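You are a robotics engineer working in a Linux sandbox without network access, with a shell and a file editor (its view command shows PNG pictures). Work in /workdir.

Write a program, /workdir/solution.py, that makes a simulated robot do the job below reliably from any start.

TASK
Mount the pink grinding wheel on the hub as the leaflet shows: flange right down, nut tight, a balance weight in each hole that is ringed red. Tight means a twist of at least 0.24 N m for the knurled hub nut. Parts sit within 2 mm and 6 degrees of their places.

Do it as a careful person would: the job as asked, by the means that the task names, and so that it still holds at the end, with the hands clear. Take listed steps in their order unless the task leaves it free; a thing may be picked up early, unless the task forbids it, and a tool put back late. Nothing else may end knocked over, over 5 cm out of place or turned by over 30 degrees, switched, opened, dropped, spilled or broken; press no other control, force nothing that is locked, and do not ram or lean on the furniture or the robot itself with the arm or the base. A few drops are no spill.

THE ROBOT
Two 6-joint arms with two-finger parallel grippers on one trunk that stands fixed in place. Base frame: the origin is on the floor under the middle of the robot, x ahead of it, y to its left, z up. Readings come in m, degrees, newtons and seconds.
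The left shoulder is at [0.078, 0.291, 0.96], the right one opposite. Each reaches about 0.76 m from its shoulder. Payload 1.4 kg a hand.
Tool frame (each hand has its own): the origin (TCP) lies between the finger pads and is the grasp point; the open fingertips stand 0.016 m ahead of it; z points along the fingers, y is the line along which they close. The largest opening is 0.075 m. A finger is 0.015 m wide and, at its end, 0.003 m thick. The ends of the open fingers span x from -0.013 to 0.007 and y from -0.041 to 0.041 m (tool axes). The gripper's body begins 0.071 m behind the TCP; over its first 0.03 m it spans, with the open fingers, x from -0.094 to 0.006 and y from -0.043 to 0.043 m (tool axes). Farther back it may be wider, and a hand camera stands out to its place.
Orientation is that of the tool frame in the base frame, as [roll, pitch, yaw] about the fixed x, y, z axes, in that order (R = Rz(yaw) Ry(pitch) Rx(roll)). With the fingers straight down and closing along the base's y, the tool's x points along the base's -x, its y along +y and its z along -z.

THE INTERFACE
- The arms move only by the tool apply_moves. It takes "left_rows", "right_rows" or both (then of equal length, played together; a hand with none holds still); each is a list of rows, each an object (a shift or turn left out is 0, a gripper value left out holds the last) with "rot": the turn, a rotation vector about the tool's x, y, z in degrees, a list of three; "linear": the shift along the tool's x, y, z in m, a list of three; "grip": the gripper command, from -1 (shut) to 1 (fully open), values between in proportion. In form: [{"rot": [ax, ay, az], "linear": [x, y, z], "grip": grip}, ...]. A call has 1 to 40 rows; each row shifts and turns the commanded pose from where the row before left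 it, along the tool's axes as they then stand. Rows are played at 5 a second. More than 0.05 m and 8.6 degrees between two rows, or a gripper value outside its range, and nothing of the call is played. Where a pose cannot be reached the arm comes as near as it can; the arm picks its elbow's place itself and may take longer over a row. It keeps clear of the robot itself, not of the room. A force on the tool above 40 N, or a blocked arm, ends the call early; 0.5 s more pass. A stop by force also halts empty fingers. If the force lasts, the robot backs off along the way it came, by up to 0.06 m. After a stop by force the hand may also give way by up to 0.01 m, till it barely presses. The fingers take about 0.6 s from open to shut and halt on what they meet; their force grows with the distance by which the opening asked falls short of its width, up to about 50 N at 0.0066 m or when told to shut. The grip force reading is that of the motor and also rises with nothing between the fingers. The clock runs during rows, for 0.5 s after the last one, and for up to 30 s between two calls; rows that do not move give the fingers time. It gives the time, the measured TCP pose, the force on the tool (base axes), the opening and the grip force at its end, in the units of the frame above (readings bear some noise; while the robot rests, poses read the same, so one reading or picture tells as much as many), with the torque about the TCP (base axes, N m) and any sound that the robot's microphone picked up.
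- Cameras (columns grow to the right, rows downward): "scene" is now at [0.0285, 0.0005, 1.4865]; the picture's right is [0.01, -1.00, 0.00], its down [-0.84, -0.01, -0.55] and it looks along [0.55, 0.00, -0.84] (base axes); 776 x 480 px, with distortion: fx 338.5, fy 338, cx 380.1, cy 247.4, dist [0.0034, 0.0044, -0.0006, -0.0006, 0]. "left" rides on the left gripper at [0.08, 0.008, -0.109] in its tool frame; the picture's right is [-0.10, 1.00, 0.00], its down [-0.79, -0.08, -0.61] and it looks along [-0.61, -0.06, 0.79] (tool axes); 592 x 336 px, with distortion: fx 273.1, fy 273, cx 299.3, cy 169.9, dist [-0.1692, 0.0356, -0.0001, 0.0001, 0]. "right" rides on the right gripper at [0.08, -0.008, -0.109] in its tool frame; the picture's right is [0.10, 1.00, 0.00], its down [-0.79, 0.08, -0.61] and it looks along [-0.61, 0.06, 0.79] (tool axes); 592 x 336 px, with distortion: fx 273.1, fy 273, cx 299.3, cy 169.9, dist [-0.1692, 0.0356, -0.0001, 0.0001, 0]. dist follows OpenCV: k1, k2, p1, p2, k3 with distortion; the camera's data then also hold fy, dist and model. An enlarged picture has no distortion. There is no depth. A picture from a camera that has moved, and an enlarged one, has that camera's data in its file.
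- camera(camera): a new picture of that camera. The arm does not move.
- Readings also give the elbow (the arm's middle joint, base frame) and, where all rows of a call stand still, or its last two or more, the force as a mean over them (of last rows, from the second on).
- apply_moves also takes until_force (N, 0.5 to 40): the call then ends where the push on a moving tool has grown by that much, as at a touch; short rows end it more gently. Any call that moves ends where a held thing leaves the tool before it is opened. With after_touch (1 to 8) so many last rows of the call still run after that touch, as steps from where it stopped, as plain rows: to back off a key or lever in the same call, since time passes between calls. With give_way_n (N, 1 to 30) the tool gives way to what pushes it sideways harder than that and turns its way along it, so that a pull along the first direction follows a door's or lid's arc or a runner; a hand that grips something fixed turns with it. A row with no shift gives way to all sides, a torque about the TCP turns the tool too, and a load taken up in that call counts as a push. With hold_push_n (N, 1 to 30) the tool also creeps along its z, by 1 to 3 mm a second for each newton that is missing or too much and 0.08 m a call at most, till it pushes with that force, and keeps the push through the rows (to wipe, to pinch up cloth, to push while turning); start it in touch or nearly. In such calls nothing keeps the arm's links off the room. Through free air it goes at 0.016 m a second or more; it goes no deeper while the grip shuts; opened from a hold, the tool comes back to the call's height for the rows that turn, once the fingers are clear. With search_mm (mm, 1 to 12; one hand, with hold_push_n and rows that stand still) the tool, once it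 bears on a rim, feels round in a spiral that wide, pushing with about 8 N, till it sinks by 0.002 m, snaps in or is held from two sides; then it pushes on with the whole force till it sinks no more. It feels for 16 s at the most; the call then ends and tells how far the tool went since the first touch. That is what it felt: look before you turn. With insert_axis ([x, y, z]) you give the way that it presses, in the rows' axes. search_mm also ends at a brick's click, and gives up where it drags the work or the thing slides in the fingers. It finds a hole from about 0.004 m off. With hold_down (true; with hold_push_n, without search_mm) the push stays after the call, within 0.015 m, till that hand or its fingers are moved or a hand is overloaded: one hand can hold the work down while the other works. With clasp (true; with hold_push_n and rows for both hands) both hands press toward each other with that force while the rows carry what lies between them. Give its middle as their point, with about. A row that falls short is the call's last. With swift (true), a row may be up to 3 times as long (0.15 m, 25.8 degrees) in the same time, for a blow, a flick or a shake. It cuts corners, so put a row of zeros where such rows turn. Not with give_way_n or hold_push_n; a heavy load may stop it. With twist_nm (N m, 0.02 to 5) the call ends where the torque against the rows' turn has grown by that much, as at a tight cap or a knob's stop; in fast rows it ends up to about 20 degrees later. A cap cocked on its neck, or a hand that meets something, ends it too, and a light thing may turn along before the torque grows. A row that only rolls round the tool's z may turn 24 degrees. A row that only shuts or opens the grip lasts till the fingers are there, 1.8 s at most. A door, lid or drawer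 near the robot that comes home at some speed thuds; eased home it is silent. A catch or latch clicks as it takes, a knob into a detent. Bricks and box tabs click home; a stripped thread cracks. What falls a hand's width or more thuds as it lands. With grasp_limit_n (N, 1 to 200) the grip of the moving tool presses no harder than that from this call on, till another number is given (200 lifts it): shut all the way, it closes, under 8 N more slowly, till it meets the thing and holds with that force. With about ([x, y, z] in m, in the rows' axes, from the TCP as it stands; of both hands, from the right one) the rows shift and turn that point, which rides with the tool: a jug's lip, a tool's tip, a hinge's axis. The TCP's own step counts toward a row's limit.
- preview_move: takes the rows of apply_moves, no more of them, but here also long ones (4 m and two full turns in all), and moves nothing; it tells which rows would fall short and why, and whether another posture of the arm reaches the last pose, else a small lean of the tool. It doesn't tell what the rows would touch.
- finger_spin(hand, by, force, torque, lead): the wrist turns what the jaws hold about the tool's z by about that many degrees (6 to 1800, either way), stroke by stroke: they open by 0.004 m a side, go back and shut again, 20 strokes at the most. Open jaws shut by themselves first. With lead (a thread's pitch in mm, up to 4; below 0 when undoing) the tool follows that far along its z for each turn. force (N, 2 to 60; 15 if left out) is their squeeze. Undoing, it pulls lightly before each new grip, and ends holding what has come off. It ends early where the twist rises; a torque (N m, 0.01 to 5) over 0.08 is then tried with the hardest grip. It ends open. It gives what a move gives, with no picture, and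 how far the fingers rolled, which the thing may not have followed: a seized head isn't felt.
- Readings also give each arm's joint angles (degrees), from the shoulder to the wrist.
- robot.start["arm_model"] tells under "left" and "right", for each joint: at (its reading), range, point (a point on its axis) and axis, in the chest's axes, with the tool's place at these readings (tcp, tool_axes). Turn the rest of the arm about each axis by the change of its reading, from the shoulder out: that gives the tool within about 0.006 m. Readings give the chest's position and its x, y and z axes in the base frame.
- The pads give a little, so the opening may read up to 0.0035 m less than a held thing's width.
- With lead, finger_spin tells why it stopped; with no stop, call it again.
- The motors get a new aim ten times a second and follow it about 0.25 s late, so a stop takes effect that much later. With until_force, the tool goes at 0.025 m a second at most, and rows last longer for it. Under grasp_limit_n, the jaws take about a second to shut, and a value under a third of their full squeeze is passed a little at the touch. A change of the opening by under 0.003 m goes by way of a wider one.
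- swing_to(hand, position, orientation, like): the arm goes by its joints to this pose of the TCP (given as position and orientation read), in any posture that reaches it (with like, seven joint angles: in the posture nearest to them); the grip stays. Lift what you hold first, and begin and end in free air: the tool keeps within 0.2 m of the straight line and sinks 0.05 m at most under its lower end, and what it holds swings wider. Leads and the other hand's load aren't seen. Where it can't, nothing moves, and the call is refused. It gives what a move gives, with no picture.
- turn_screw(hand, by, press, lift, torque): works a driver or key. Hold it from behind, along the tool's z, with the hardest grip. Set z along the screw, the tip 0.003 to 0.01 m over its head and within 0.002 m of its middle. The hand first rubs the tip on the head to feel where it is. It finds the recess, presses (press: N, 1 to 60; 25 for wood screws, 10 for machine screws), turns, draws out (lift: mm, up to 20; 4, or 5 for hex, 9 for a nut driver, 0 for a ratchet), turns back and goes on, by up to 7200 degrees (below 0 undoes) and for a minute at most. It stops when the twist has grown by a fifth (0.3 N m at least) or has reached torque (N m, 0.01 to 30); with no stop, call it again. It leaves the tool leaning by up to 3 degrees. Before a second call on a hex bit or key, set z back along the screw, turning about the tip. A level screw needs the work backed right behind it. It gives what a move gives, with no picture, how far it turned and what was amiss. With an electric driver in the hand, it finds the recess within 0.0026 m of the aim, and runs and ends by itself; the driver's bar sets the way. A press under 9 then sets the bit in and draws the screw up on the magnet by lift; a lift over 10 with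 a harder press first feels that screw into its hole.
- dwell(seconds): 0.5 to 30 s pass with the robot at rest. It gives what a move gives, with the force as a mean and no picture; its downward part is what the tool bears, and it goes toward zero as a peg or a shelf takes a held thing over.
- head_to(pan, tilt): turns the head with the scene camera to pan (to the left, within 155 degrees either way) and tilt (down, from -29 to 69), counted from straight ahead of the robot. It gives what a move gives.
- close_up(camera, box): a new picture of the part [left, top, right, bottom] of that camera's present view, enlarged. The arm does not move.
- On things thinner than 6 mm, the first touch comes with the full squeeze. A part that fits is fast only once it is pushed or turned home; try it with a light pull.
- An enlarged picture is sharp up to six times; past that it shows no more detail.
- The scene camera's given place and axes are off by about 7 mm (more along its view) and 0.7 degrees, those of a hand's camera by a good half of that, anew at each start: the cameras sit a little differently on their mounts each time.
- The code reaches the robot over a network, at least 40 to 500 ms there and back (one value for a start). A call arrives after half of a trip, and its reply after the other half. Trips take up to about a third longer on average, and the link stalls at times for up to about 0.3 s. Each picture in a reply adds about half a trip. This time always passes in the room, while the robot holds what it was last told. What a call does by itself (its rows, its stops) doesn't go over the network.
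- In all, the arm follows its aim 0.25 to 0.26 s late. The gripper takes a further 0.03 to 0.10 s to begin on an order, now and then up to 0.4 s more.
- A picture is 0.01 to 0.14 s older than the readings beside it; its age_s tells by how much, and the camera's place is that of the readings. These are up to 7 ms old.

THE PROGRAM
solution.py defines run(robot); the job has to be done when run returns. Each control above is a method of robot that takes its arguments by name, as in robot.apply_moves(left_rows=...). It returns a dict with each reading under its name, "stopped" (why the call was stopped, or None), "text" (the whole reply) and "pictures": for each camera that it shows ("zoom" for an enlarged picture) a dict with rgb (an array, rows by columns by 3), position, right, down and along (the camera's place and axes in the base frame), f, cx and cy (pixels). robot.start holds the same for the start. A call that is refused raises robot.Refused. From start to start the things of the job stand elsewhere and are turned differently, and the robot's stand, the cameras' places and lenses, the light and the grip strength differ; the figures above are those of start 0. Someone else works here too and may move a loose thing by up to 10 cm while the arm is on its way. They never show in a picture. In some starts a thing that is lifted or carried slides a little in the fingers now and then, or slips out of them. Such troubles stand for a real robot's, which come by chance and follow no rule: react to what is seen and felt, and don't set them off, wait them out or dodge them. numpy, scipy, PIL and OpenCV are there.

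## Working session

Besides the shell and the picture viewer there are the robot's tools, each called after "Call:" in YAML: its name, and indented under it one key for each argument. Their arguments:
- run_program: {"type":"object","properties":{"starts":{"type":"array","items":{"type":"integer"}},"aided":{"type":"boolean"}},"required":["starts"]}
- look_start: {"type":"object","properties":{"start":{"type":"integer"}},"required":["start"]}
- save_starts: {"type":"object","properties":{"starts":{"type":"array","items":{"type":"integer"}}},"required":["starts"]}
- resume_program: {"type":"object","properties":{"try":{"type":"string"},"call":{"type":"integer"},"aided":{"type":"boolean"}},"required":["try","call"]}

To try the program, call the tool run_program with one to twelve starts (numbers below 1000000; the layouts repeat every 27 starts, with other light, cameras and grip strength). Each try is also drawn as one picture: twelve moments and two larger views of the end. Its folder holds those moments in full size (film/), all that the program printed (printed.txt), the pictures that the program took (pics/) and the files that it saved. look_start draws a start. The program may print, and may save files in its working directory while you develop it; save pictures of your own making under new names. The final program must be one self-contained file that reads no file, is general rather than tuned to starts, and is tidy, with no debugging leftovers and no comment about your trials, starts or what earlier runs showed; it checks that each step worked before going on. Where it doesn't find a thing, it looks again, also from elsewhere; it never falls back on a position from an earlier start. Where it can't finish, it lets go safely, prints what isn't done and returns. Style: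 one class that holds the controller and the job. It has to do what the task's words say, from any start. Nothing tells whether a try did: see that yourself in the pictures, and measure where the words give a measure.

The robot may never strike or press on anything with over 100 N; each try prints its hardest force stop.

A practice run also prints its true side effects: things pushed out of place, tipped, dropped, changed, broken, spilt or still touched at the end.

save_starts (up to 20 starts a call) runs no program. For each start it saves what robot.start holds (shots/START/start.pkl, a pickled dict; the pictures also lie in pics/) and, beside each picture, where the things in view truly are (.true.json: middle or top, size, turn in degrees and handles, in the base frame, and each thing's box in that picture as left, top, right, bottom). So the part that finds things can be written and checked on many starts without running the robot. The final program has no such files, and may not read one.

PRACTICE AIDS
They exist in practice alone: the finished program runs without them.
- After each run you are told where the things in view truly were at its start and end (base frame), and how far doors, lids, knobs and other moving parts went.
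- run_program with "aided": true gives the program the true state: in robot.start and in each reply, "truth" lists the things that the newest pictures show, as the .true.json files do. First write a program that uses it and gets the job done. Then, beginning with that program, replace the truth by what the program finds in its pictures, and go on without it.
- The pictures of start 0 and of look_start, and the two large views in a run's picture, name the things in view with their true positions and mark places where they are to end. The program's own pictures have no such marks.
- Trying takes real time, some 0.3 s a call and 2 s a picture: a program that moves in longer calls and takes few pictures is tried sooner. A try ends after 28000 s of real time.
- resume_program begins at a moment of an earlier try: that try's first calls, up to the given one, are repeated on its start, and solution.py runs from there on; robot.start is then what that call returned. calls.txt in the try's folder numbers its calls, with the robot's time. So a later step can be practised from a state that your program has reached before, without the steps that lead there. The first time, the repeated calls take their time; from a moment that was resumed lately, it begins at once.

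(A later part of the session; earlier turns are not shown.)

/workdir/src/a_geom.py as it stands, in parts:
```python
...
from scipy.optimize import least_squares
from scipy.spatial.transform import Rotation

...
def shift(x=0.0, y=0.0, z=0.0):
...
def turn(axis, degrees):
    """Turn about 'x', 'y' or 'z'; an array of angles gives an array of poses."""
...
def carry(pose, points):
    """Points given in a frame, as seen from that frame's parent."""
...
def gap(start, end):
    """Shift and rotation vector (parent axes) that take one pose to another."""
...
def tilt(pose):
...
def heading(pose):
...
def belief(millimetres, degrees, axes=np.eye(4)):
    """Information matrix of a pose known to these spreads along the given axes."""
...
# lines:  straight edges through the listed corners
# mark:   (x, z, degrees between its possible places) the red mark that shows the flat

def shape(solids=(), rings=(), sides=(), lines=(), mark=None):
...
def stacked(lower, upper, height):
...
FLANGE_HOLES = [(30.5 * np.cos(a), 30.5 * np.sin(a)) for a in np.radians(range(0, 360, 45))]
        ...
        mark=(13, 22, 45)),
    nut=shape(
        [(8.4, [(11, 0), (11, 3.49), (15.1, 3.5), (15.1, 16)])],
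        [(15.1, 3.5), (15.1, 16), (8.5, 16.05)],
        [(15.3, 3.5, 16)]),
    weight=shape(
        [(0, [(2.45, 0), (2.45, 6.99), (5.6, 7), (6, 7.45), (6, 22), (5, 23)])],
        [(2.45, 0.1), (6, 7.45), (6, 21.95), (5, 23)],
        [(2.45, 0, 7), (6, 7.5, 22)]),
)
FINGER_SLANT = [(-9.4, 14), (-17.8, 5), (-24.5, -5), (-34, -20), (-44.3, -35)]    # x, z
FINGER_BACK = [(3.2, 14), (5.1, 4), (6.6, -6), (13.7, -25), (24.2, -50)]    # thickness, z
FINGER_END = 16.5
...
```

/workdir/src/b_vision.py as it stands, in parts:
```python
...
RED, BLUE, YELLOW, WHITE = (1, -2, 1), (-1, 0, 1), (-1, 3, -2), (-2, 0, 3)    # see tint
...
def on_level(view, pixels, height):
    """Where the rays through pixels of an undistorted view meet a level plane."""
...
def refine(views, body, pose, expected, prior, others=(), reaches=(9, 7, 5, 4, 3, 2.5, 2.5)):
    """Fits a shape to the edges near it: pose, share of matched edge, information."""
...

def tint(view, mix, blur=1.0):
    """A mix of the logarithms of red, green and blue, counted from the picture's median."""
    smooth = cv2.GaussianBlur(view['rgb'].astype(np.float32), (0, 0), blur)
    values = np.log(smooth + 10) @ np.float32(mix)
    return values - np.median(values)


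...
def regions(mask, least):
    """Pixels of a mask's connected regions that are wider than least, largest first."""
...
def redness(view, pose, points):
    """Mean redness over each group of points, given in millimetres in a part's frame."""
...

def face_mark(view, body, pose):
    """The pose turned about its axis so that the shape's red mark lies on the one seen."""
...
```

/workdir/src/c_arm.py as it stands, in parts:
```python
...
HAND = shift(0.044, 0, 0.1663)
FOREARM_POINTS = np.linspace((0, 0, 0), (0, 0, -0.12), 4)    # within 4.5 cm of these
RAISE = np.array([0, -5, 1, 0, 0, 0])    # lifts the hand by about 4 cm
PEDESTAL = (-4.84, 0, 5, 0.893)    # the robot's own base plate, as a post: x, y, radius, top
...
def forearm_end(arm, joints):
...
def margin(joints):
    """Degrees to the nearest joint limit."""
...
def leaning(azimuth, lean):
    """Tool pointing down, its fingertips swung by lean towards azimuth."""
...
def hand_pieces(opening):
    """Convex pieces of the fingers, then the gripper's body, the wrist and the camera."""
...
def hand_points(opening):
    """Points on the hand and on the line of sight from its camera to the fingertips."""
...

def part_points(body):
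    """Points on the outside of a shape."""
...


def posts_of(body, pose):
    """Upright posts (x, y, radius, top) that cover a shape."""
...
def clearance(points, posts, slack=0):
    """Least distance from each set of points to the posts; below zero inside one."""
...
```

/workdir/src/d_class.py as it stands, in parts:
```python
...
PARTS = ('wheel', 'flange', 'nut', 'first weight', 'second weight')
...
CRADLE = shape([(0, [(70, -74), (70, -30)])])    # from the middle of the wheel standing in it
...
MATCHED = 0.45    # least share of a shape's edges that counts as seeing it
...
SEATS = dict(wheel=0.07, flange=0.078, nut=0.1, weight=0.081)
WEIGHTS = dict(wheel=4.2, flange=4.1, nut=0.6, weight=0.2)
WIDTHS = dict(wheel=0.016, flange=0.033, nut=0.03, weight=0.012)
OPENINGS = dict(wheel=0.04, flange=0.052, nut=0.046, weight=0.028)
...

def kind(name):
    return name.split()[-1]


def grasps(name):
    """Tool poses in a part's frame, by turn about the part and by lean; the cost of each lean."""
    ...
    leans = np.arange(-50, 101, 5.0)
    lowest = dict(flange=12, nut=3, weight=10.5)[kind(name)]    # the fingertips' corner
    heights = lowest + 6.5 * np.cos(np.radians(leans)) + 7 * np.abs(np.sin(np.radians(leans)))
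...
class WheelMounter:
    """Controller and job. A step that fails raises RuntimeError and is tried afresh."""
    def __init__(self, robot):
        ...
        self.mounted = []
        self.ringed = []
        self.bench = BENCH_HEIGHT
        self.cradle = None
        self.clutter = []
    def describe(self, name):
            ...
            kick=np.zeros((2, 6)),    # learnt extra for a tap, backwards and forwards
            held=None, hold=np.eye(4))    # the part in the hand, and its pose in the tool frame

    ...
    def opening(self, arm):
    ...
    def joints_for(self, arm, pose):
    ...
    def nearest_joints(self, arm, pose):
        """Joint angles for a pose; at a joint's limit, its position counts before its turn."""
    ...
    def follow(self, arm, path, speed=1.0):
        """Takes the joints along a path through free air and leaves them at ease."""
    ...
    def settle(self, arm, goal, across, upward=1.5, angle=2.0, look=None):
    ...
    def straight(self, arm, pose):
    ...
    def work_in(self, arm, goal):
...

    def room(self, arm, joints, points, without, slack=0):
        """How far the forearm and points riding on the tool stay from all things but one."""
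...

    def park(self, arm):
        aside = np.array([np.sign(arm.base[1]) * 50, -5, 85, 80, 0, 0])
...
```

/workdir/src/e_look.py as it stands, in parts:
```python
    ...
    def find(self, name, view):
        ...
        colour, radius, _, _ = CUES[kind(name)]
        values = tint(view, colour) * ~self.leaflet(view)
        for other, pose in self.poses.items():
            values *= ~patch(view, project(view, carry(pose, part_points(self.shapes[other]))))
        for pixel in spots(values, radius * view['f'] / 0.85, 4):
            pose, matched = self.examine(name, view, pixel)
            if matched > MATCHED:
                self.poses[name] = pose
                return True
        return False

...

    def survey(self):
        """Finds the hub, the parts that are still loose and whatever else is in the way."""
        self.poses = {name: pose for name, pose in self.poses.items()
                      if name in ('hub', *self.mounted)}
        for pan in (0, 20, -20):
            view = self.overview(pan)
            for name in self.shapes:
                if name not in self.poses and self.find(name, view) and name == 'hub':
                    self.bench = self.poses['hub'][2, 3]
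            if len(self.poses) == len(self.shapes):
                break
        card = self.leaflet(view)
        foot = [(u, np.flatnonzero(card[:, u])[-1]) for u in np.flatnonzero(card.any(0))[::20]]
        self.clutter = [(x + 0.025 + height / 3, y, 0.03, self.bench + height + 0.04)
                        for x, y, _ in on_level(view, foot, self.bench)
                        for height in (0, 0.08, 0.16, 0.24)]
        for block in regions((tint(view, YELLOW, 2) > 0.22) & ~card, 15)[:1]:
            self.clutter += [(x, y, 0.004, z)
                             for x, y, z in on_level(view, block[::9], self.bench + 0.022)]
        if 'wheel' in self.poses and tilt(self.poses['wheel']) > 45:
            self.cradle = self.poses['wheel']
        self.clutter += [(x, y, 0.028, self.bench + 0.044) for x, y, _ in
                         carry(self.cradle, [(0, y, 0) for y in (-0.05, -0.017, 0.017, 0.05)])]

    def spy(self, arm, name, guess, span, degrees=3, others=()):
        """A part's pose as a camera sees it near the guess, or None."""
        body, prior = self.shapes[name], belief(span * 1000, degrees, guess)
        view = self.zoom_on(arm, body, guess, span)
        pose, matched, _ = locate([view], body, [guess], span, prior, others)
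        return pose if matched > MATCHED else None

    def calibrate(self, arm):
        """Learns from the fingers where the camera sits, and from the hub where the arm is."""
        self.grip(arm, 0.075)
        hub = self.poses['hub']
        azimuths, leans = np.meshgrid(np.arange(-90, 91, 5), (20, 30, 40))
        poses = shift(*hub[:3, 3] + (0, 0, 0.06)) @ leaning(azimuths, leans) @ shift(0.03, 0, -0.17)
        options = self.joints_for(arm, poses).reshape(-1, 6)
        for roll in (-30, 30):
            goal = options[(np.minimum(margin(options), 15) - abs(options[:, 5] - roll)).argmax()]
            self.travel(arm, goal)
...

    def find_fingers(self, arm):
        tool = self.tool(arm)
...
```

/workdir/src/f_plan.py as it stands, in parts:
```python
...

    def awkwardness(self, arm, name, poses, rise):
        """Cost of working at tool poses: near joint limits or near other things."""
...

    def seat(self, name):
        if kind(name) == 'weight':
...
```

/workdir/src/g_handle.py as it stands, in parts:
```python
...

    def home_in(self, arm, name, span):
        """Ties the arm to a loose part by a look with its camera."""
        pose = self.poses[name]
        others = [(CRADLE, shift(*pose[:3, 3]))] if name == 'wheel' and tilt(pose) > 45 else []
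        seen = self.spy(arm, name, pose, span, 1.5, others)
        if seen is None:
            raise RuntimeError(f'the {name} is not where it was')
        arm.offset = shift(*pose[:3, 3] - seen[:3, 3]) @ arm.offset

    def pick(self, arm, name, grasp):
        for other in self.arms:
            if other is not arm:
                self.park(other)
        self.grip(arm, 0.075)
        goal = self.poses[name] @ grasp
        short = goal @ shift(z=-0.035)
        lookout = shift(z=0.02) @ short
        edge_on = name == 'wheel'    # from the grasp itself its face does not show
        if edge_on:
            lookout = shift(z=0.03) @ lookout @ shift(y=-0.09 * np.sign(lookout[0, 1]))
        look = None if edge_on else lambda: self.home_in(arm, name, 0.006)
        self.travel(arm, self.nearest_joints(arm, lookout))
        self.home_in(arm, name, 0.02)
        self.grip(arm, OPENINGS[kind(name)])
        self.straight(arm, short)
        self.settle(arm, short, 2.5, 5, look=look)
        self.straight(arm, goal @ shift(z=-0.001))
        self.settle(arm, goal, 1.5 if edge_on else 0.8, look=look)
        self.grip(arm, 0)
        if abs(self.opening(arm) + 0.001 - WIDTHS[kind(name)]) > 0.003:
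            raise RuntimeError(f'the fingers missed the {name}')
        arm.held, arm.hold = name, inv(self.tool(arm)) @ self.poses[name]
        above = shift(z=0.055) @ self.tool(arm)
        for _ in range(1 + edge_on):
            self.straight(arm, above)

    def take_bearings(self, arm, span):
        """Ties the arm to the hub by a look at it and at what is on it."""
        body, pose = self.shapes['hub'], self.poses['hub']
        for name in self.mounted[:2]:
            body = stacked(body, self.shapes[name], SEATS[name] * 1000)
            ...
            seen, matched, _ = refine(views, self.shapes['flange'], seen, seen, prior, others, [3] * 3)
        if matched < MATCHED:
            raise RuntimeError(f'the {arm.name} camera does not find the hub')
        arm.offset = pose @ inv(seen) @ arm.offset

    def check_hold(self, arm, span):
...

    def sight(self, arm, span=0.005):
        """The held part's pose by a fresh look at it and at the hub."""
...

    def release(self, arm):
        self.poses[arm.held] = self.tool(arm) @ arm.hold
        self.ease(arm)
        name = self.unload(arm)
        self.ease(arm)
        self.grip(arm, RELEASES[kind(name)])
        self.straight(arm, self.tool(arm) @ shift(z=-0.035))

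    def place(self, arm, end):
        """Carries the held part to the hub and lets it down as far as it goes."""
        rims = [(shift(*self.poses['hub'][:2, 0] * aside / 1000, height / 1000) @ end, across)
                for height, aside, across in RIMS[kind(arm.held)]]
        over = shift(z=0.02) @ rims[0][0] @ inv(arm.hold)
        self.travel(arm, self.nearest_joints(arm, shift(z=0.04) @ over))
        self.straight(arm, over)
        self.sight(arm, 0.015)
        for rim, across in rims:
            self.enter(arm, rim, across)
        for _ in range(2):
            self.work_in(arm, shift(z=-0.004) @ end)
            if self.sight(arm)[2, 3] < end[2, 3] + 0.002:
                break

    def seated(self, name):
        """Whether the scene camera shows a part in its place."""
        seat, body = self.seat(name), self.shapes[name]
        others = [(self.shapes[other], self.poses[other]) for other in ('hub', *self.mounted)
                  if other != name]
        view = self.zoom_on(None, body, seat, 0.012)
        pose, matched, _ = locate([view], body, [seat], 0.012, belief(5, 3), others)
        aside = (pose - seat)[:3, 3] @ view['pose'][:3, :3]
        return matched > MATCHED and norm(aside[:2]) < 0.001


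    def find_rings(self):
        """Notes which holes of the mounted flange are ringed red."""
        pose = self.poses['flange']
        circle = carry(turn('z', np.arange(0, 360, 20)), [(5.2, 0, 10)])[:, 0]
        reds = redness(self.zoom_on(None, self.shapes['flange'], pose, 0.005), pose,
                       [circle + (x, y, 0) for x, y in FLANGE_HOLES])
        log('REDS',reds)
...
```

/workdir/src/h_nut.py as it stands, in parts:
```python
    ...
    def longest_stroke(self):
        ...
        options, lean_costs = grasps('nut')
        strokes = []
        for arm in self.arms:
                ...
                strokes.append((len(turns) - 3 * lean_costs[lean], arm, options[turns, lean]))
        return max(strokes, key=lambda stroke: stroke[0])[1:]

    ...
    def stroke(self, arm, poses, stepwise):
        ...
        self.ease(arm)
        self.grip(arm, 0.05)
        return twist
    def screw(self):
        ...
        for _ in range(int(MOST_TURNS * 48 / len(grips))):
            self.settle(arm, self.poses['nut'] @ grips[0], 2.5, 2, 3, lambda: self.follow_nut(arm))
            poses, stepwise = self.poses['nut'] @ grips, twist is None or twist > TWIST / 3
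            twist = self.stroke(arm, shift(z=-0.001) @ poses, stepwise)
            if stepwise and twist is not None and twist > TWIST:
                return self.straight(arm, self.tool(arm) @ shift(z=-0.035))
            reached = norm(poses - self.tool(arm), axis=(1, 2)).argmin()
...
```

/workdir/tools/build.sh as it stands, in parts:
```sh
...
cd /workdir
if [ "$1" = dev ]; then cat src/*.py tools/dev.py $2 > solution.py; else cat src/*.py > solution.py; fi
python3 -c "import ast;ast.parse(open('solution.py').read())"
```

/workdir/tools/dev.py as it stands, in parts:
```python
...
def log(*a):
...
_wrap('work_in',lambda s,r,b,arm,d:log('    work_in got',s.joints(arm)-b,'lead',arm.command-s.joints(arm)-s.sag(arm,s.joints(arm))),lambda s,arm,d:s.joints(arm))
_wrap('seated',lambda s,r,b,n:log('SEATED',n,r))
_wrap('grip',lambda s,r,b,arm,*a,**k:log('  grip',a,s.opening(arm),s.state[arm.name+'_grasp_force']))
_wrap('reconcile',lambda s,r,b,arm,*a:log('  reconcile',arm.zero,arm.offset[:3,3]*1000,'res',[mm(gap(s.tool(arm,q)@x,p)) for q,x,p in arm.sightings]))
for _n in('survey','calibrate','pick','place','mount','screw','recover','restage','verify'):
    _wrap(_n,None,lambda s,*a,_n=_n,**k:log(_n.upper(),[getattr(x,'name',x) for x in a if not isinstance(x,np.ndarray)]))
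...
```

View /tmp/a.png

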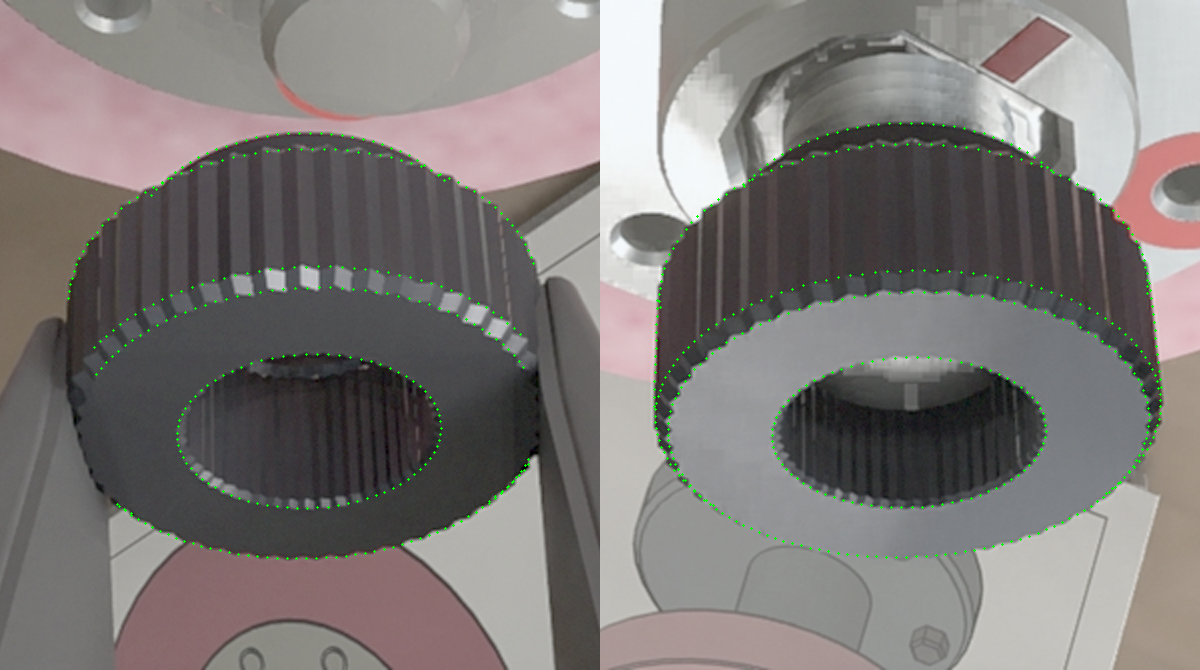

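```bash
cd /workdir && cp -r src /tmp/src_before && cat > /tmp/p.py <<'EOF'
exec(open('tools/ed.py').read())
between('a_geom.py',"    nut=shape(",")\nFINGER_SLANT",'''    nut=shape(
        [(8.4, [(11.6, 0), (11.6, 4.99), (14.9, 5), (15.7, 5.7), (15.7, 15.1), (14.9, 16)])],
        [(8.56, -0.05), (11.7, 0.5), (15.8, 5.7), (15.8, 15.1), (15, 16.05), (8.56, 16.05)],
        [(15.9, 5.7, 15.1)]),
    weight=shape(
        [(0, [(2.45, 0), (2.45, 6.99), (5.5, 7), (6, 7.65), (6, 21.9), (5, 22.9)])],
        [(2.5, 0.55), (6, 7.65), (6, 21.9), (5, 22.93)],
        [(2.5, 0.5, 7), (6, 7.6, 22)]),
''')
sub('a_geom.py',"# mark:   (x, z, degrees between its possible places) the red mark","# mark:   (x, z, degrees between the places where it may be) the red mark")
between('b_vision.py',"def face_mark",None,'''def face_mark(view, body, pose, degrees=None):
    """The pose turned about its axis so that the shape's red mark lies on the one seen."""
    x, z, pitch = body['mark']
    spins = turn('z', np.arange(0, 360, degrees or pitch))
    marks = carry(spins, [(x + d, 0, z) for d in (-1, 0, 1)])
    return pose @ spins[redness(view, pose, marks).argmax()]
''')
sub('b_vision.py',"\n\n\n\ndef tint","\n\n\ndef tint")
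sub('a_geom.py',"from scipy.spatial.transform","from scipy.spatial import ConvexHull\nfrom scipy.spatial.transform")
sub('c_arm.py',"def part_points",'''def hand_distance(points, opening):
    """Roughly how far points, given in the tool frame, lie outside the hand."""
    faces = [np.unique(ConvexHull(piece).equations.round(5), axis=0) for piece in hand_pieces(opening)]
    return np.min([(points @ face[:, :3].T + face[:, 3]).max(-1) for face in faces], 0)


def part_points''')
# ---- constants
between('d_class.py',"WIDTHS =","def kind",'''WIDTHS = dict(wheel=0.016, flange=0.033, nut=0.031, weight=0.012)
OPENINGS = dict(wheel=0.044, flange=0.052, nut=0.048, weight=0.028)
RELEASES = dict(wheel=0.044, flange=0.046, nut=0.044, weight=0.02)
# The rims that a part passes on its way down: how far above its seat it meets each,
# how far towards the flat it keeps there, and how well it has to be lined up (millimetres).
RIMS = dict(wheel=[(55.3, 0, 2), (15.5, 0, 0.6)], flange=[(39.3, 1.2, 0.8), (21, 0.3, 0.6)],
            nut=[(17.3, 0, 0.5)], weight=[(7, 0, 0.35)])
# Heights above the seat: where the hand aims, where it may let go, and where a part counts as on.
DEPTHS = dict(wheel=(6, 10, 4), flange=(-4, 2, 1.3), nut=(5, 10.5, 11), weight=(-3, 4, 1.5))
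TWIST = 0.42    # newton metres, safely above the 0.24 that count as tight
MOST_TURNS = 12
MOST_TRIES = 8    # for each part


''')
sub('d_class.py',"nut=3, weight","nut=3.5, weight")
between('d_class.py',"    def room(","    def park(",'''    def room(self, arm, joints, opening, without, doubt=0):
        """How far the arm and its load stay from all things but one, at each set of joint angles.

        With doubt, points count as that much closer for each metre from the fingers' ends.
        """
        def slack(points):
            return doubt * np.clip(norm(points, axis=-1) - 0.04, 0, 0.08)

        tools, hand = self.tool(arm, joints), hand_points(opening)
        if arm.held:
            hand = np.vstack([hand, carry(arm.hold, part_points(self.shapes[arm.held]))])
        posts, spikes = [(0, 0, 9, self.bench), PEDESTAL, *self.clutter], []
        for name in self.poses.keys() - {without}:
            posts += posts_of(self.shapes[name], self.poses[name])
            if name not in ('wheel', 'flange'):    # slim enough to get between the hand's points
                spikes += list(carry(self.poses[name], part_points(self.shapes[name])[-24::4]))
        spikes = carry(inv(tools), np.array(spikes))
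        forearm = carry(arm.offset @ forearm_end(arm, joints + arm.zero), FOREARM_POINTS)
        return np.min([clearance(carry(tools, hand), posts, slack(hand)),
                       clearance(forearm, posts, 0.045),
                       (hand_distance(spikes, opening) - slack(spikes)).min(-1)], 0)

    def travel(self, arm, goal):
        """Goes to joint angles by the lowest way that keeps hand and load clear of things."""
        start, raises = self.joints(arm), np.array(list(np.ndindex(6, 6)))
        paths = np.array([[start, start + RAISE * a, goal + RAISE * b, goal] for a, b in raises])
        fine = np.hstack([np.linspace(paths[:, i], paths[:, i + 1], count, axis=1)
                          for i, count in enumerate((5, 30, 5))])
        room = self.room(arm, fine, self.opening(arm), arm.held)
        wanted = np.minimum(room[0, 0] + 0.001 * norm(fine - start, axis=2),
                            room[0, -1] + 0.001 * norm(fine - goal, axis=2))
        best = (1000 * (np.minimum(wanted, 0.04) - room).max(1) + raises.sum(1)).argmin()
        self.follow(arm, paths[best][[False, *raises[best] > 0, True]], 0.7 if arm.held else 1)

''')
# ---- looking
between('e_look.py',"    def survey(","    def find_fingers(",'''    def survey(self):
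        """Finds the hub, how far the job has got, the loose parts and what else is in the way."""
        self.poses = {name: pose for name, pose in self.poses.items()
                      if name in ('hub', *self.mounted)}
        for pan in (0, 20, -20):
            view = self.overview(pan)
            if 'hub' not in self.poses and not self.find('hub', view):
                continue
            self.bench = self.poses['hub'][2, 3]
            self.take_stock()
            for name in PARTS:
                if name not in self.poses:
                    self.find(name, view)
            self.note_clutter(view)
            if len(self.poses) == len(self.shapes):
                break

    def note_clutter(self, view):
        """Covers the leaflet, the block and the wheel's cradle with posts."""
        card = self.leaflet(view)
        foot = [(u, np.flatnonzero(card[:, u])[-1]) for u in np.flatnonzero(card.any(0))[::20]]
        self.clutter = [(x + 0.025 + height / 3, y, 0.03, self.bench + height + 0.04)
                        for x, y, _ in on_level(view, foot, self.bench)
                        for height in (0, 0.08, 0.16, 0.24)]
        for block in regions((tint(view, YELLOW, 2) > 0.22) & ~card, 15)[:1]:
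            self.clutter += [(x, y, 0.004, z)
                             for x, y, z in on_level(view, block[::9], self.bench + 0.022)]
        if 'wheel' in self.poses and tilt(self.poses['wheel']) > 45:
            line = carry(self.poses['wheel'], [(0, y, 0) for y in (-0.05, -0.017, 0.017, 0.05)])
            self.cradle = [(x, y, 0.028, self.bench + 0.044) for x, y, _ in line]
        self.clutter += self.cradle

    def take_stock(self):
        """Counts the next part as mounted if the scene camera shows it in its place."""
        if 'flange' in self.mounted:    # it may turn within its play
            self.poses['flange'] = self.inspect('flange')[0]
        for name in PARTS[len(self.mounted):][:1]:
            pose, down = self.inspect(name)
            if pose is not None:
                self.poses[name] = pose
            self.threaded = down and name == 'nut'
            if down and (name != 'nut' or self.tight):
                self.mounted.append(name)
        if 'flange' in self.mounted and not self.ringed:
            self.find_rings()

    def inspect(self, name):
        """A part's pose on the hub (None if it isn't there), and whether it is down."""
        seat, body, top = self.seat(name), self.shapes[name], RIMS[kind(name)][0][0] / 1000
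        others = [(self.shapes[other], self.poses[other]) for other in ('hub', *self.mounted)
                  if other != name]
        guesses, degrees = [shift(z=top / 2) @ seat], 0.2
        if name in ('wheel', 'flange') and name not in self.mounted:    # these can jam askew
            spins, degrees = turn('z', np.arange(0, 360, 60)), 10
            guesses += list(guesses[0] @ spins @ turn('x', 12) @ inv(spins))
        view = self.zoom_on(None, body, guesses[0], top / 3)
        pose, _, _ = locate([view], body, guesses, top / 2, belief(10, (degrees, degrees, 3)), others)
        ray = (pose - view['pose'])[:3, 3]
        pose = shift(*ray * ((seat - pose)[:2, 3] @ ray[:2]) / (ray[:2] @ ray[:2])) @ pose
        prior = belief((0.05, 2, 5), (degrees, degrees, 3))
        pose, matched, _ = refine([view], body, pose, pose, prior, others)
        _, aside, height = (pose - seat)[:3, 3] * 1000
        log('INSPECT',name,'q %.2f aside %.1f height %.1f tilt %.1f yaw %.1f'%(matched,aside,height,tilt(pose),heading(inv(seat)@pose)))
        there = matched > 0.55 and abs(aside) < 1.5 + 150 * top
        if name in self.mounted or there and -4 < height < DEPTHS[kind(name)][2] and tilt(pose) < 3:
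            rest = shift(z=height / 1000 * (name == 'nut' and not self.tight))
            return seat @ rest @ turn('z', heading(inv(seat) @ pose)), True
        return pose if there and height > 0 else None, False

    def find_rings(self):
        """Notes which holes of the mounted flange are ringed red."""
        pose = self.poses['flange']
        circle = carry(turn('z', np.arange(0, 360, 20)), [(5.2, 0, 10)])[:, 0]
        reds = redness(self.zoom_on(None, self.shapes['flange'], pose, 0.005), pose,
                       [circle + (x, y, 0) for x, y in FLANGE_HOLES])
        log('REDS',reds)
        self.ringed = [FLANGE_HOLES[i] for i in np.argsort(reds)[-2:]]

    def calibrate(self, arm):
        """Learns from the fingers where the camera sits, and from the hub where the arm is."""
        self.grip(arm, 0.075)
        hub, body = self.poses['hub'], self.shapes['hub']
        azimuths, leans = np.meshgrid(np.arange(-90, 91, 5), (20, 30, 40))
        poses = shift(*hub[:3, 3] + (0, 0, 0.06)) @ leaning(azimuths, leans) @ shift(0.03, 0, -0.17)
        for roll in (-30, 30, 0, -50, 50):
            options = self.joints_for(arm, poses).reshape(-1, 6)
            ease = np.minimum(margin(options), 15) - np.nan_to_num(abs(options[:, 5] - roll))
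            self.travel(arm, options[ease.argmax()])
            if not arm.sightings and not self.find_fingers(arm):
                continue
            wrist = self.tool(arm) @ inv(HAND)
            errors = [0] if arm.sightings else [-12, -6, 0, 6, 12]
            guesses = [wrist @ turn('x', x) @ turn('y', y) @ inv(wrist) @ hub
                       for x in errors for y in errors]
            for view_span, span in ((0.04 + max(errors) / 300, 0.03), (0.005, 0.005)):
                view = self.zoom_on(arm, body, np.mean(guesses, 0), view_span)
                seen, matched, _ = locate([view], body, guesses, span, belief(30, 6))
                guesses = [seen]
            if matched > 0.6:
                self.reconcile(arm, seen, hub)
            if len(arm.sightings) == 2:
                break
        self.park(arm)
        if not arm.sightings:
            raise RuntimeError(f'the {arm.name} camera does not find the hub')

''')
sub('e_look.py','''        if matched < MATCHED:
            raise RuntimeError(f'the {arm.name} camera does not show its fingers')
        arm.lens['pose'] = inv(seen) @ view['pose']
''','''        if matched > MATCHED:
            arm.lens['pose'] = inv(seen) @ view['pose']
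        return matched > MATCHED
''')
sub('e_look.py','''        values = tint(view, colour) * ~self.leaflet(view)
''','''        places = on_level(view, np.indices(view['rgb'].shape[1::-1]).T, self.bench)[..., :2]
        within = np.any([norm(places - arm.base[:2], axis=2) < 0.78 for arm in self.arms], 0)
        values = tint(view, colour) * (within & ~self.leaflet(view))
''')
sub('e_look.py',"/ 0.85, 4)","/ 0.85, 5)")
sub('d_class.py',"self.cradle = None","self.cradle = []")
sub('d_class.py',"        self.ringed = []\n","        self.ringed = []\n        self.threaded = self.tight = False    # the nut\n")
# ---- planning
between('f_plan.py',"    def awkwardness","    def seat(",'''    def awkwardness(self, name, poses, opening, rise=0.05):
        """For each arm, the cost of working at tool poses: near joint limits or other things."""
        stations = np.array([poses, poses @ shift(z=-0.035), shift(z=rise) @ poses])
        costs = np.zeros((len(self.arms), *poses.shape[:-2]))
        for arm, cost in zip(self.arms, costs):
            joints = self.joints_for(arm, stations)
            spare = margin(joints).min(0)
            cost += np.exp((8 - spare) / 3.5)
            near = spare > -15
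            if near.any():
                room = self.room(arm, joints[:, near], opening, name, 0.15).min(0)
                cost[near] += (np.exp((0.004 - room) / 0.002)
                               + ((joints[0, near, 4:] / (70, 120)) ** 2).sum(1))
        return costs

    def plan(self, name):
        """Cheapest way to carry a part: cost, arm, grasp, and the part's pose at the end.

        Only the flange has to end at a given turn; it may be set down on the way for a new grip.
        """
        start, (options, lean_costs) = self.poses[name], grasps(name)
        seats = self.seat(name) @ options
        if name == 'wheel':
            # Unless it hangs straight down it swivels; held aslant it leaves room under the hand.
            lean_costs = lean_costs + (norm((start @ options - start)[..., :2, 3], axis=2)
                                       * (tilt(start) > 45) / 0.012) ** 2
            seats = seats @ turn('x', 3 * seats[..., 2, 1])
            seats[..., 2, 3] += 0.009
        taking = self.awkwardness(name, start @ options, OPENINGS[kind(name)]) + lean_costs
        giving = self.awkwardness(name, seats, RELEASES[kind(name)])
        ways = [(seats, giving, turns, 0) for turns in range(1 if name == 'flange' else len(options))]
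        if name == 'flange':
            stops = self.free_spot(name) @ options
            stopping = self.awkwardness(name, stops, OPENINGS[name])
            ways += [(stops, stopping, turns,
                      10 + (np.roll(stopping, -turns, 1) + giving + lean_costs).min())
                     for turns in range(len(options))]
        totals = np.array([taking + np.roll(costs, -turns, 1) + rest for _, costs, turns, rest in ways])
        way, arm, i, j = np.unravel_index(totals.argmin(), totals.shape)
        tools, _, turns, _ = ways[way]
        end = np.roll(tools, -turns, 0)[i, j] @ inv(options[i, j])
        return totals.min(), self.arms[arm], options[i, j], end

    def pair_weights(self):
        """Pairs the two weights with the two holes in the easier way."""
        pairings, costs = (self.ringed, self.ringed[::-1]), []
        for self.ringed in pairings:
            costs.append(sum(self.plan(name)[0] for name in PARTS[3:] if name in self.poses))
        self.ringed = pairings[np.argmin(costs)]

    def free_spot(self, name):
        """A clear place on the bench, in easy reach and among the things that stand there."""
        posts = np.array(self.clutter + [post for other in self.poses.keys() - {name}
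                                         for post in posts_of(self.shapes[other], self.poses[other])])
        things = np.array([pose[:2, 3] for pose in self.poses.values()] + [c[:2] for c in self.cradle])
        places = np.stack(np.meshgrid(*np.linspace(things.min(0), things.max(0), 30).T), -1)
        places = places.reshape(-1, 2)
        space = (norm(places[:, None] - posts[:, :2], axis=2) - posts[:, 2]).min(1)
        reach = np.min([abs(norm(places - arm.base[:2], axis=1) - 0.4) for arm in self.arms], 0)
        merit = np.minimum(space, 0.09) - 0.1 * reach - 0.1 * np.abs(places[:, 1])
        return shift(*places[merit.argmax()], self.bench)

''')
# ---- handling
between('g_handle.py',"    def home_in","    def sight(",'''    def home_in(self, arm, name, span):
        """Ties the arm to a loose part by a look with its camera."""
        body, pose = self.shapes[name], self.poses[name]
        others = [(self.shapes[other], self.poses[other]) for other in self.poses.keys() - {name}]
        if name == 'wheel' and tilt(pose) > 45:
            others.append((CRADLE, shift(*pose[:3, 3])))
        view = self.zoom_on(arm, body, pose, span)
        seen, matched, _ = locate([view], body, [pose], span, belief(span * 1000, 1.5), others)
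        if body['mark']:
            seen = face_mark(view, body, seen, 3)
        if matched < MATCHED or np.degrees(norm(gap(pose, seen)[3:])) > 12:
            raise RuntimeError(f'the {name} is not where it was')
        arm.offset = shift(*pose[:3, 3] - seen[:3, 3]) @ arm.offset

    def pick(self, arm, name, grasp, span):
        """Grips a part that lies within span of where it was seen, and lifts it."""
        self.grip(arm, 0.075)
        goal = self.poses[name] @ grasp
        short = goal @ shift(z=-0.035)
        lookout = shift(z=0.02) @ short
        edge_on = name == 'wheel'    # from the grasp itself its face does not show
        if edge_on:
            lookout = shift(z=0.03) @ lookout @ shift(y=0.09 * np.sign(goal[2, 1] - goal[0, 1] / 2))
        look = None if edge_on else lambda: self.home_in(arm, name, 0.008)
        self.travel(arm, self.nearest_joints(arm, lookout))
        self.home_in(arm, name, span)
        self.grip(arm, OPENINGS[kind(name)])
        self.straight(arm, short)
        self.settle(arm, short, 2.5, 5, look=look)
        self.straight(arm, goal @ shift(z=-0.001))
        self.settle(arm, goal, 1.5 if edge_on else 0.8, look=look)
        self.grip(arm, 0)
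        if abs(self.opening(arm) + 0.001 - WIDTHS[kind(name)]) > 0.003:
            raise RuntimeError(f'the fingers missed the {name}')
        arm.held, arm.hold = name, inv(self.tool(arm)) @ self.poses[name]
        arm.origin = arm.offset, self.poses[name]
        self.lift(arm, self.poses[name][2, 3] + 0.055)

    def lift(self, arm, height):
        """Raises the held part straight up to that height."""
        goal = self.tool(arm) @ arm.hold
        goal[2, 3] = height
        for _ in range(3):
            if (self.tool(arm) @ arm.hold)[2, 3] < height - 0.008:
                self.straight(arm, goal @ inv(arm.hold))

    def take_bearings(self, arm, span):
        """Ties the arm to the hub by a look at it and at what is on it."""
        body, hub, stack = self.shapes['hub'], self.poses['hub'], ['hub', *self.mounted[:2]]
        for name in stack[1:]:
            body = stacked(body, self.shapes[name], SEATS[name] * 1000)
        others = [(self.shapes[name], self.tool(arm) @ arm.hold if name == arm.held else pose)
                  for name, pose in self.poses.items() if name not in stack]
        for span in (span, 3 * span):
            views = [self.zoom_on(arm, self.shapes[stack[-1]], self.poses[stack[-1]], span)]
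            known, prior = hub, belief(span * 1000, 1)
            seen, matched, _ = locate(views, body, [hub], span, prior, others)
            if 'flange' in stack:    # the wheel has play, so the last word goes to the flange
                known, hidden_by = self.poses['flange'], [*others, (body, seen)]
                seen = seen @ shift(z=SEATS['flange'])
                seen, _, _ = refine(views, self.shapes['flange'], seen, seen, prior, hidden_by, [3] * 3)
            if matched > MATCHED:
                arm.offset = known @ inv(seen) @ arm.offset
                return
        raise RuntimeError(f'the {arm.name} camera does not find the hub')

    def check_hold(self, arm, span):
        """Finds how the part now lies in the fingers."""
        body, tool = self.shapes[arm.held], self.tool(arm)
        guess = tool @ arm.hold
        others = [(self.shapes[name], self.poses[name]) for name in ('hub', *self.mounted)]
        for span, swivels in ((span, [0]), (0.02, [-30, -15, 0, 15, 30])):
            view = self.zoom_on(None if arm.held == 'wheel' else arm, body, guess, span)
            prior = belief((span * 1000, 1.5, span * 1000), (3, 8, 3), tool)
            pose, matched, _ = locate([view], body, tool @ turn('y', swivels) @ arm.hold, span,
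                                      prior, others)
            if matched > MATCHED:
                arm.hold = inv(tool) @ pose
                return
        raise RuntimeError(f'the {arm.held} does not show in the fingers')

''')
between('g_handle.py',"    def release(",None,'''    def release(self, arm):
        self.poses[arm.held] = self.tool(arm) @ arm.hold
        self.ease(arm)
        name = self.unload(arm)
        self.ease(arm)
        self.grip(arm, RELEASES[kind(name)])
        self.back_out(arm)

    def back_out(self, arm):
        self.straight(arm, self.tool(arm) @ shift(z=-0.035))

    def place(self, arm, end):
        """Carries the held part to the hub and lets it down as far as it goes."""
        seat, (aim, enough, _) = self.seat(arm.held), DEPTHS[kind(arm.held)]
        end = shift(*(seat - end)[:3, 3]) @ end
        rims = [(shift(*self.poses['hub'][:2, 0] * aside / 1000, height / 1000) @ end, across)
                for height, aside, across in RIMS[kind(arm.held)]]
        over = shift(z=0.025) @ rims[0][0] @ inv(arm.hold)
        arm.offset = arm.stand
        self.travel(arm, self.nearest_joints(arm, shift(z=0.03) @ over))
        self.straight(arm, over)
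        self.sight(arm, 0.015)
        for rim, across in rims:
            self.enter(arm, rim, across)
        for _ in range(3):
            if (self.tool(arm) @ arm.hold - seat)[2, 3] > enough / 1000:
                self.work_in(arm, shift(z=aim / 1000) @ end)
                self.sight(arm)
        self.release(arm)

    def set_down(self, arm, pose):
        """Puts the held part down on the bench, feeling for it."""
        self.travel(arm, self.nearest_joints(arm, shift(z=0.06) @ pose @ inv(arm.hold)))
        self.straight(arm, shift(z=0.015) @ pose @ inv(arm.hold))
        for depth in (0, 0.007, 0.014, 0.021):
            self.work_in(arm, shift(z=-depth) @ pose)
            if (self.tool(arm) @ arm.hold - pose)[2, 3] > 0.005 - depth:
                break
        self.release(arm)
''')
between('h_nut.py',"        strokes = []","        return max(",'''        free = self.awkwardness('nut', self.poses['nut'] @ options, OPENINGS['nut'], 0.02) < 4
        strokes = []
        for arm, first, lean in np.argwhere(free):
            turns = first - np.arange(len(options))
            turns = turns[:free[arm, turns, lean].argmin()]
            strokes.append((len(turns) - 3 * lean_costs[lean], self.arms[arm], options[turns, lean]))
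''')
sub('h_nut.py',"self.grip(arm, 0.05)","self.grip(arm, OPENINGS['nut'])",0)
sub('h_nut.py',"                return self.straight(arm, self.tool(arm) @ shift(z=-0.035))","""                self.follow_nut(arm)
                self.tight = (self.poses['nut'] - self.seat('nut'))[2, 3] < 0.0015
                return self.back_out(arm)""")
open('/workdir/src/i_job.py','w').write('''
    # ------------------------------------------------------------ the job

    def advance(self, name, tries):
        """Does the next thing that a part needs."""
        for missing in {'hub', name} - self.poses.keys():
            raise RuntimeError(f'the {missing} is nowhere to be seen')
        for arm in self.arms:
            if not arm.sightings:
                self.calibrate(arm)
        if name == 'nut' and self.threaded:
            return self.screw()
        if name == 'first weight':
            self.pair_weights()
        cost, arm, grasp, end = self.plan(name)
        log('PLAN',name,'%.1f'%cost,arm.name,'lean %.0f'%(180-tilt(grasp)),self.joints_for(arm,self.poses[name]@grasp).round(),self.joints_for(arm,end@grasp).round(),end[:3,3]*1000)
        if cost > 5000:
            raise RuntimeError(f'there is no safe way to grip the {name}')
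        self.pick(arm, name, grasp, min(0.015 + 0.005 * tries, 0.04))
        if norm((end - self.seat(name))[:2, 3]) < 0.01:
            self.place(arm, end)
        else:
            self.set_down(arm, end)

    def let_go(self, arm):
        """Frees a hand after a failed step; what it holds goes back where it came from."""
        if arm.held:
            self.lift(arm, self.seat(arm.held)[2, 3] + RIMS[kind(arm.held)][0][0] / 1000 + 0.02)
            arm.offset, pose = arm.origin
            self.set_down(arm, pose)
        elif self.room(arm, self.joints(arm)[None], self.opening(arm), None)[0] < 0.03:
            self.grip(arm, max(self.opening(arm), min(self.opening(arm) + 0.015, 0.044)))
            self.back_out(arm)

    def work(self):
        tries = dict.fromkeys(PARTS, 0)
        while max(tries.values()) <= MOST_TRIES:
            name = PARTS[len(self.mounted)]
            tries[name] += 1
            try:
                for arm in self.arms:
                    self.let_go(arm)
                self.survey()
                if len(self.mounted) == len(PARTS):
                    return print('Done: wheel, flange, nut and both weights are mounted.')
                name = PARTS[len(self.mounted)]
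                if tries[name] <= MOST_TRIES:
                    self.advance(name, tries[name])
            except (RuntimeError, self.robot.Refused) as problem:
                log('PROBLEM',problem)
                print(f'While mounting the {name}: {problem}.')
        print('Not mounted:', ', '.join(PARTS[len(self.mounted):]))


def run(robot):
    WheelMounter(robot).work()
''')
sub('d_class.py',"            held=None,","            origin=None,    # offset and the part's pose when it was picked up\n            held=None,")
sub('tools/dev.py',"'survey','calibrate','pick','place','mount','screw','recover','restage','verify'","'survey','calibrate','pick','place','screw','set_down','release'")
sub('tools/dev.py',"_wrap('seated'","_wrap('twist_to',lambda s,r,b,arm,p,**k:log('  TWIST',len(p),r if r is None else round(r,2),'Mz',s.state[arm.name+'_moment'][2],'nut h %.1f'%((s.poses['nut']-s.seat('nut'))[2,3]*1000)))\n_wrap('seated'")
EOF
python3 /tmp/p.py && cat > /tmp/p2.py <<'EOF'
exec(open('tools/ed.py').read())
between('tools/plan_test.py',"        c,a,G,E=m.plan",None,'''        if n==PARTS[3]: m.pair_weights()
        c,a,G,E=m.plan(n)
        q1,q2=m.joints_for(a,m.poses[n]@G),m.joints_for(a,E@G)
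        out.append('%s %s c%-5.3g m%3d/%3d '%(kind(n)[:2],a.name[0],c,margin(q1),margin(q2))+(str(q2[3:].astype(int)) if n=='wheel' else 'l%d'%(180-tilt(G)))+(' STOP%s'%E[:2,3] if E[2,3]<.75 else ''))
        m.poses[n]=m.seat(n)
    print(s,' | '.join(out),flush=True)
''')
EOF
python3 /tmp/p2.py; time python3 tools/plan_test.py
```

```text
Traceback (most recent call last):
  File "/workdir/tools/plan_test.py", line 1, in <module>
    exec(open('/workdir/tools/lib.py').read())
    ~~~~^^^^^^^^^^^^^^^^^^^^^^^^^^^^^^^^^^^^^^
  File "<string>", line 2, in <module>
  File "<string>", line 790
    self.follow(arm, paths[best][[False, *raises[best] > 0, True]], 0.7 if arm.held else 1)
                                                       ^
SyntaxError: invalid syntax

real	0m0.063s
user	0m0.050s
sys	0m0.009s
```

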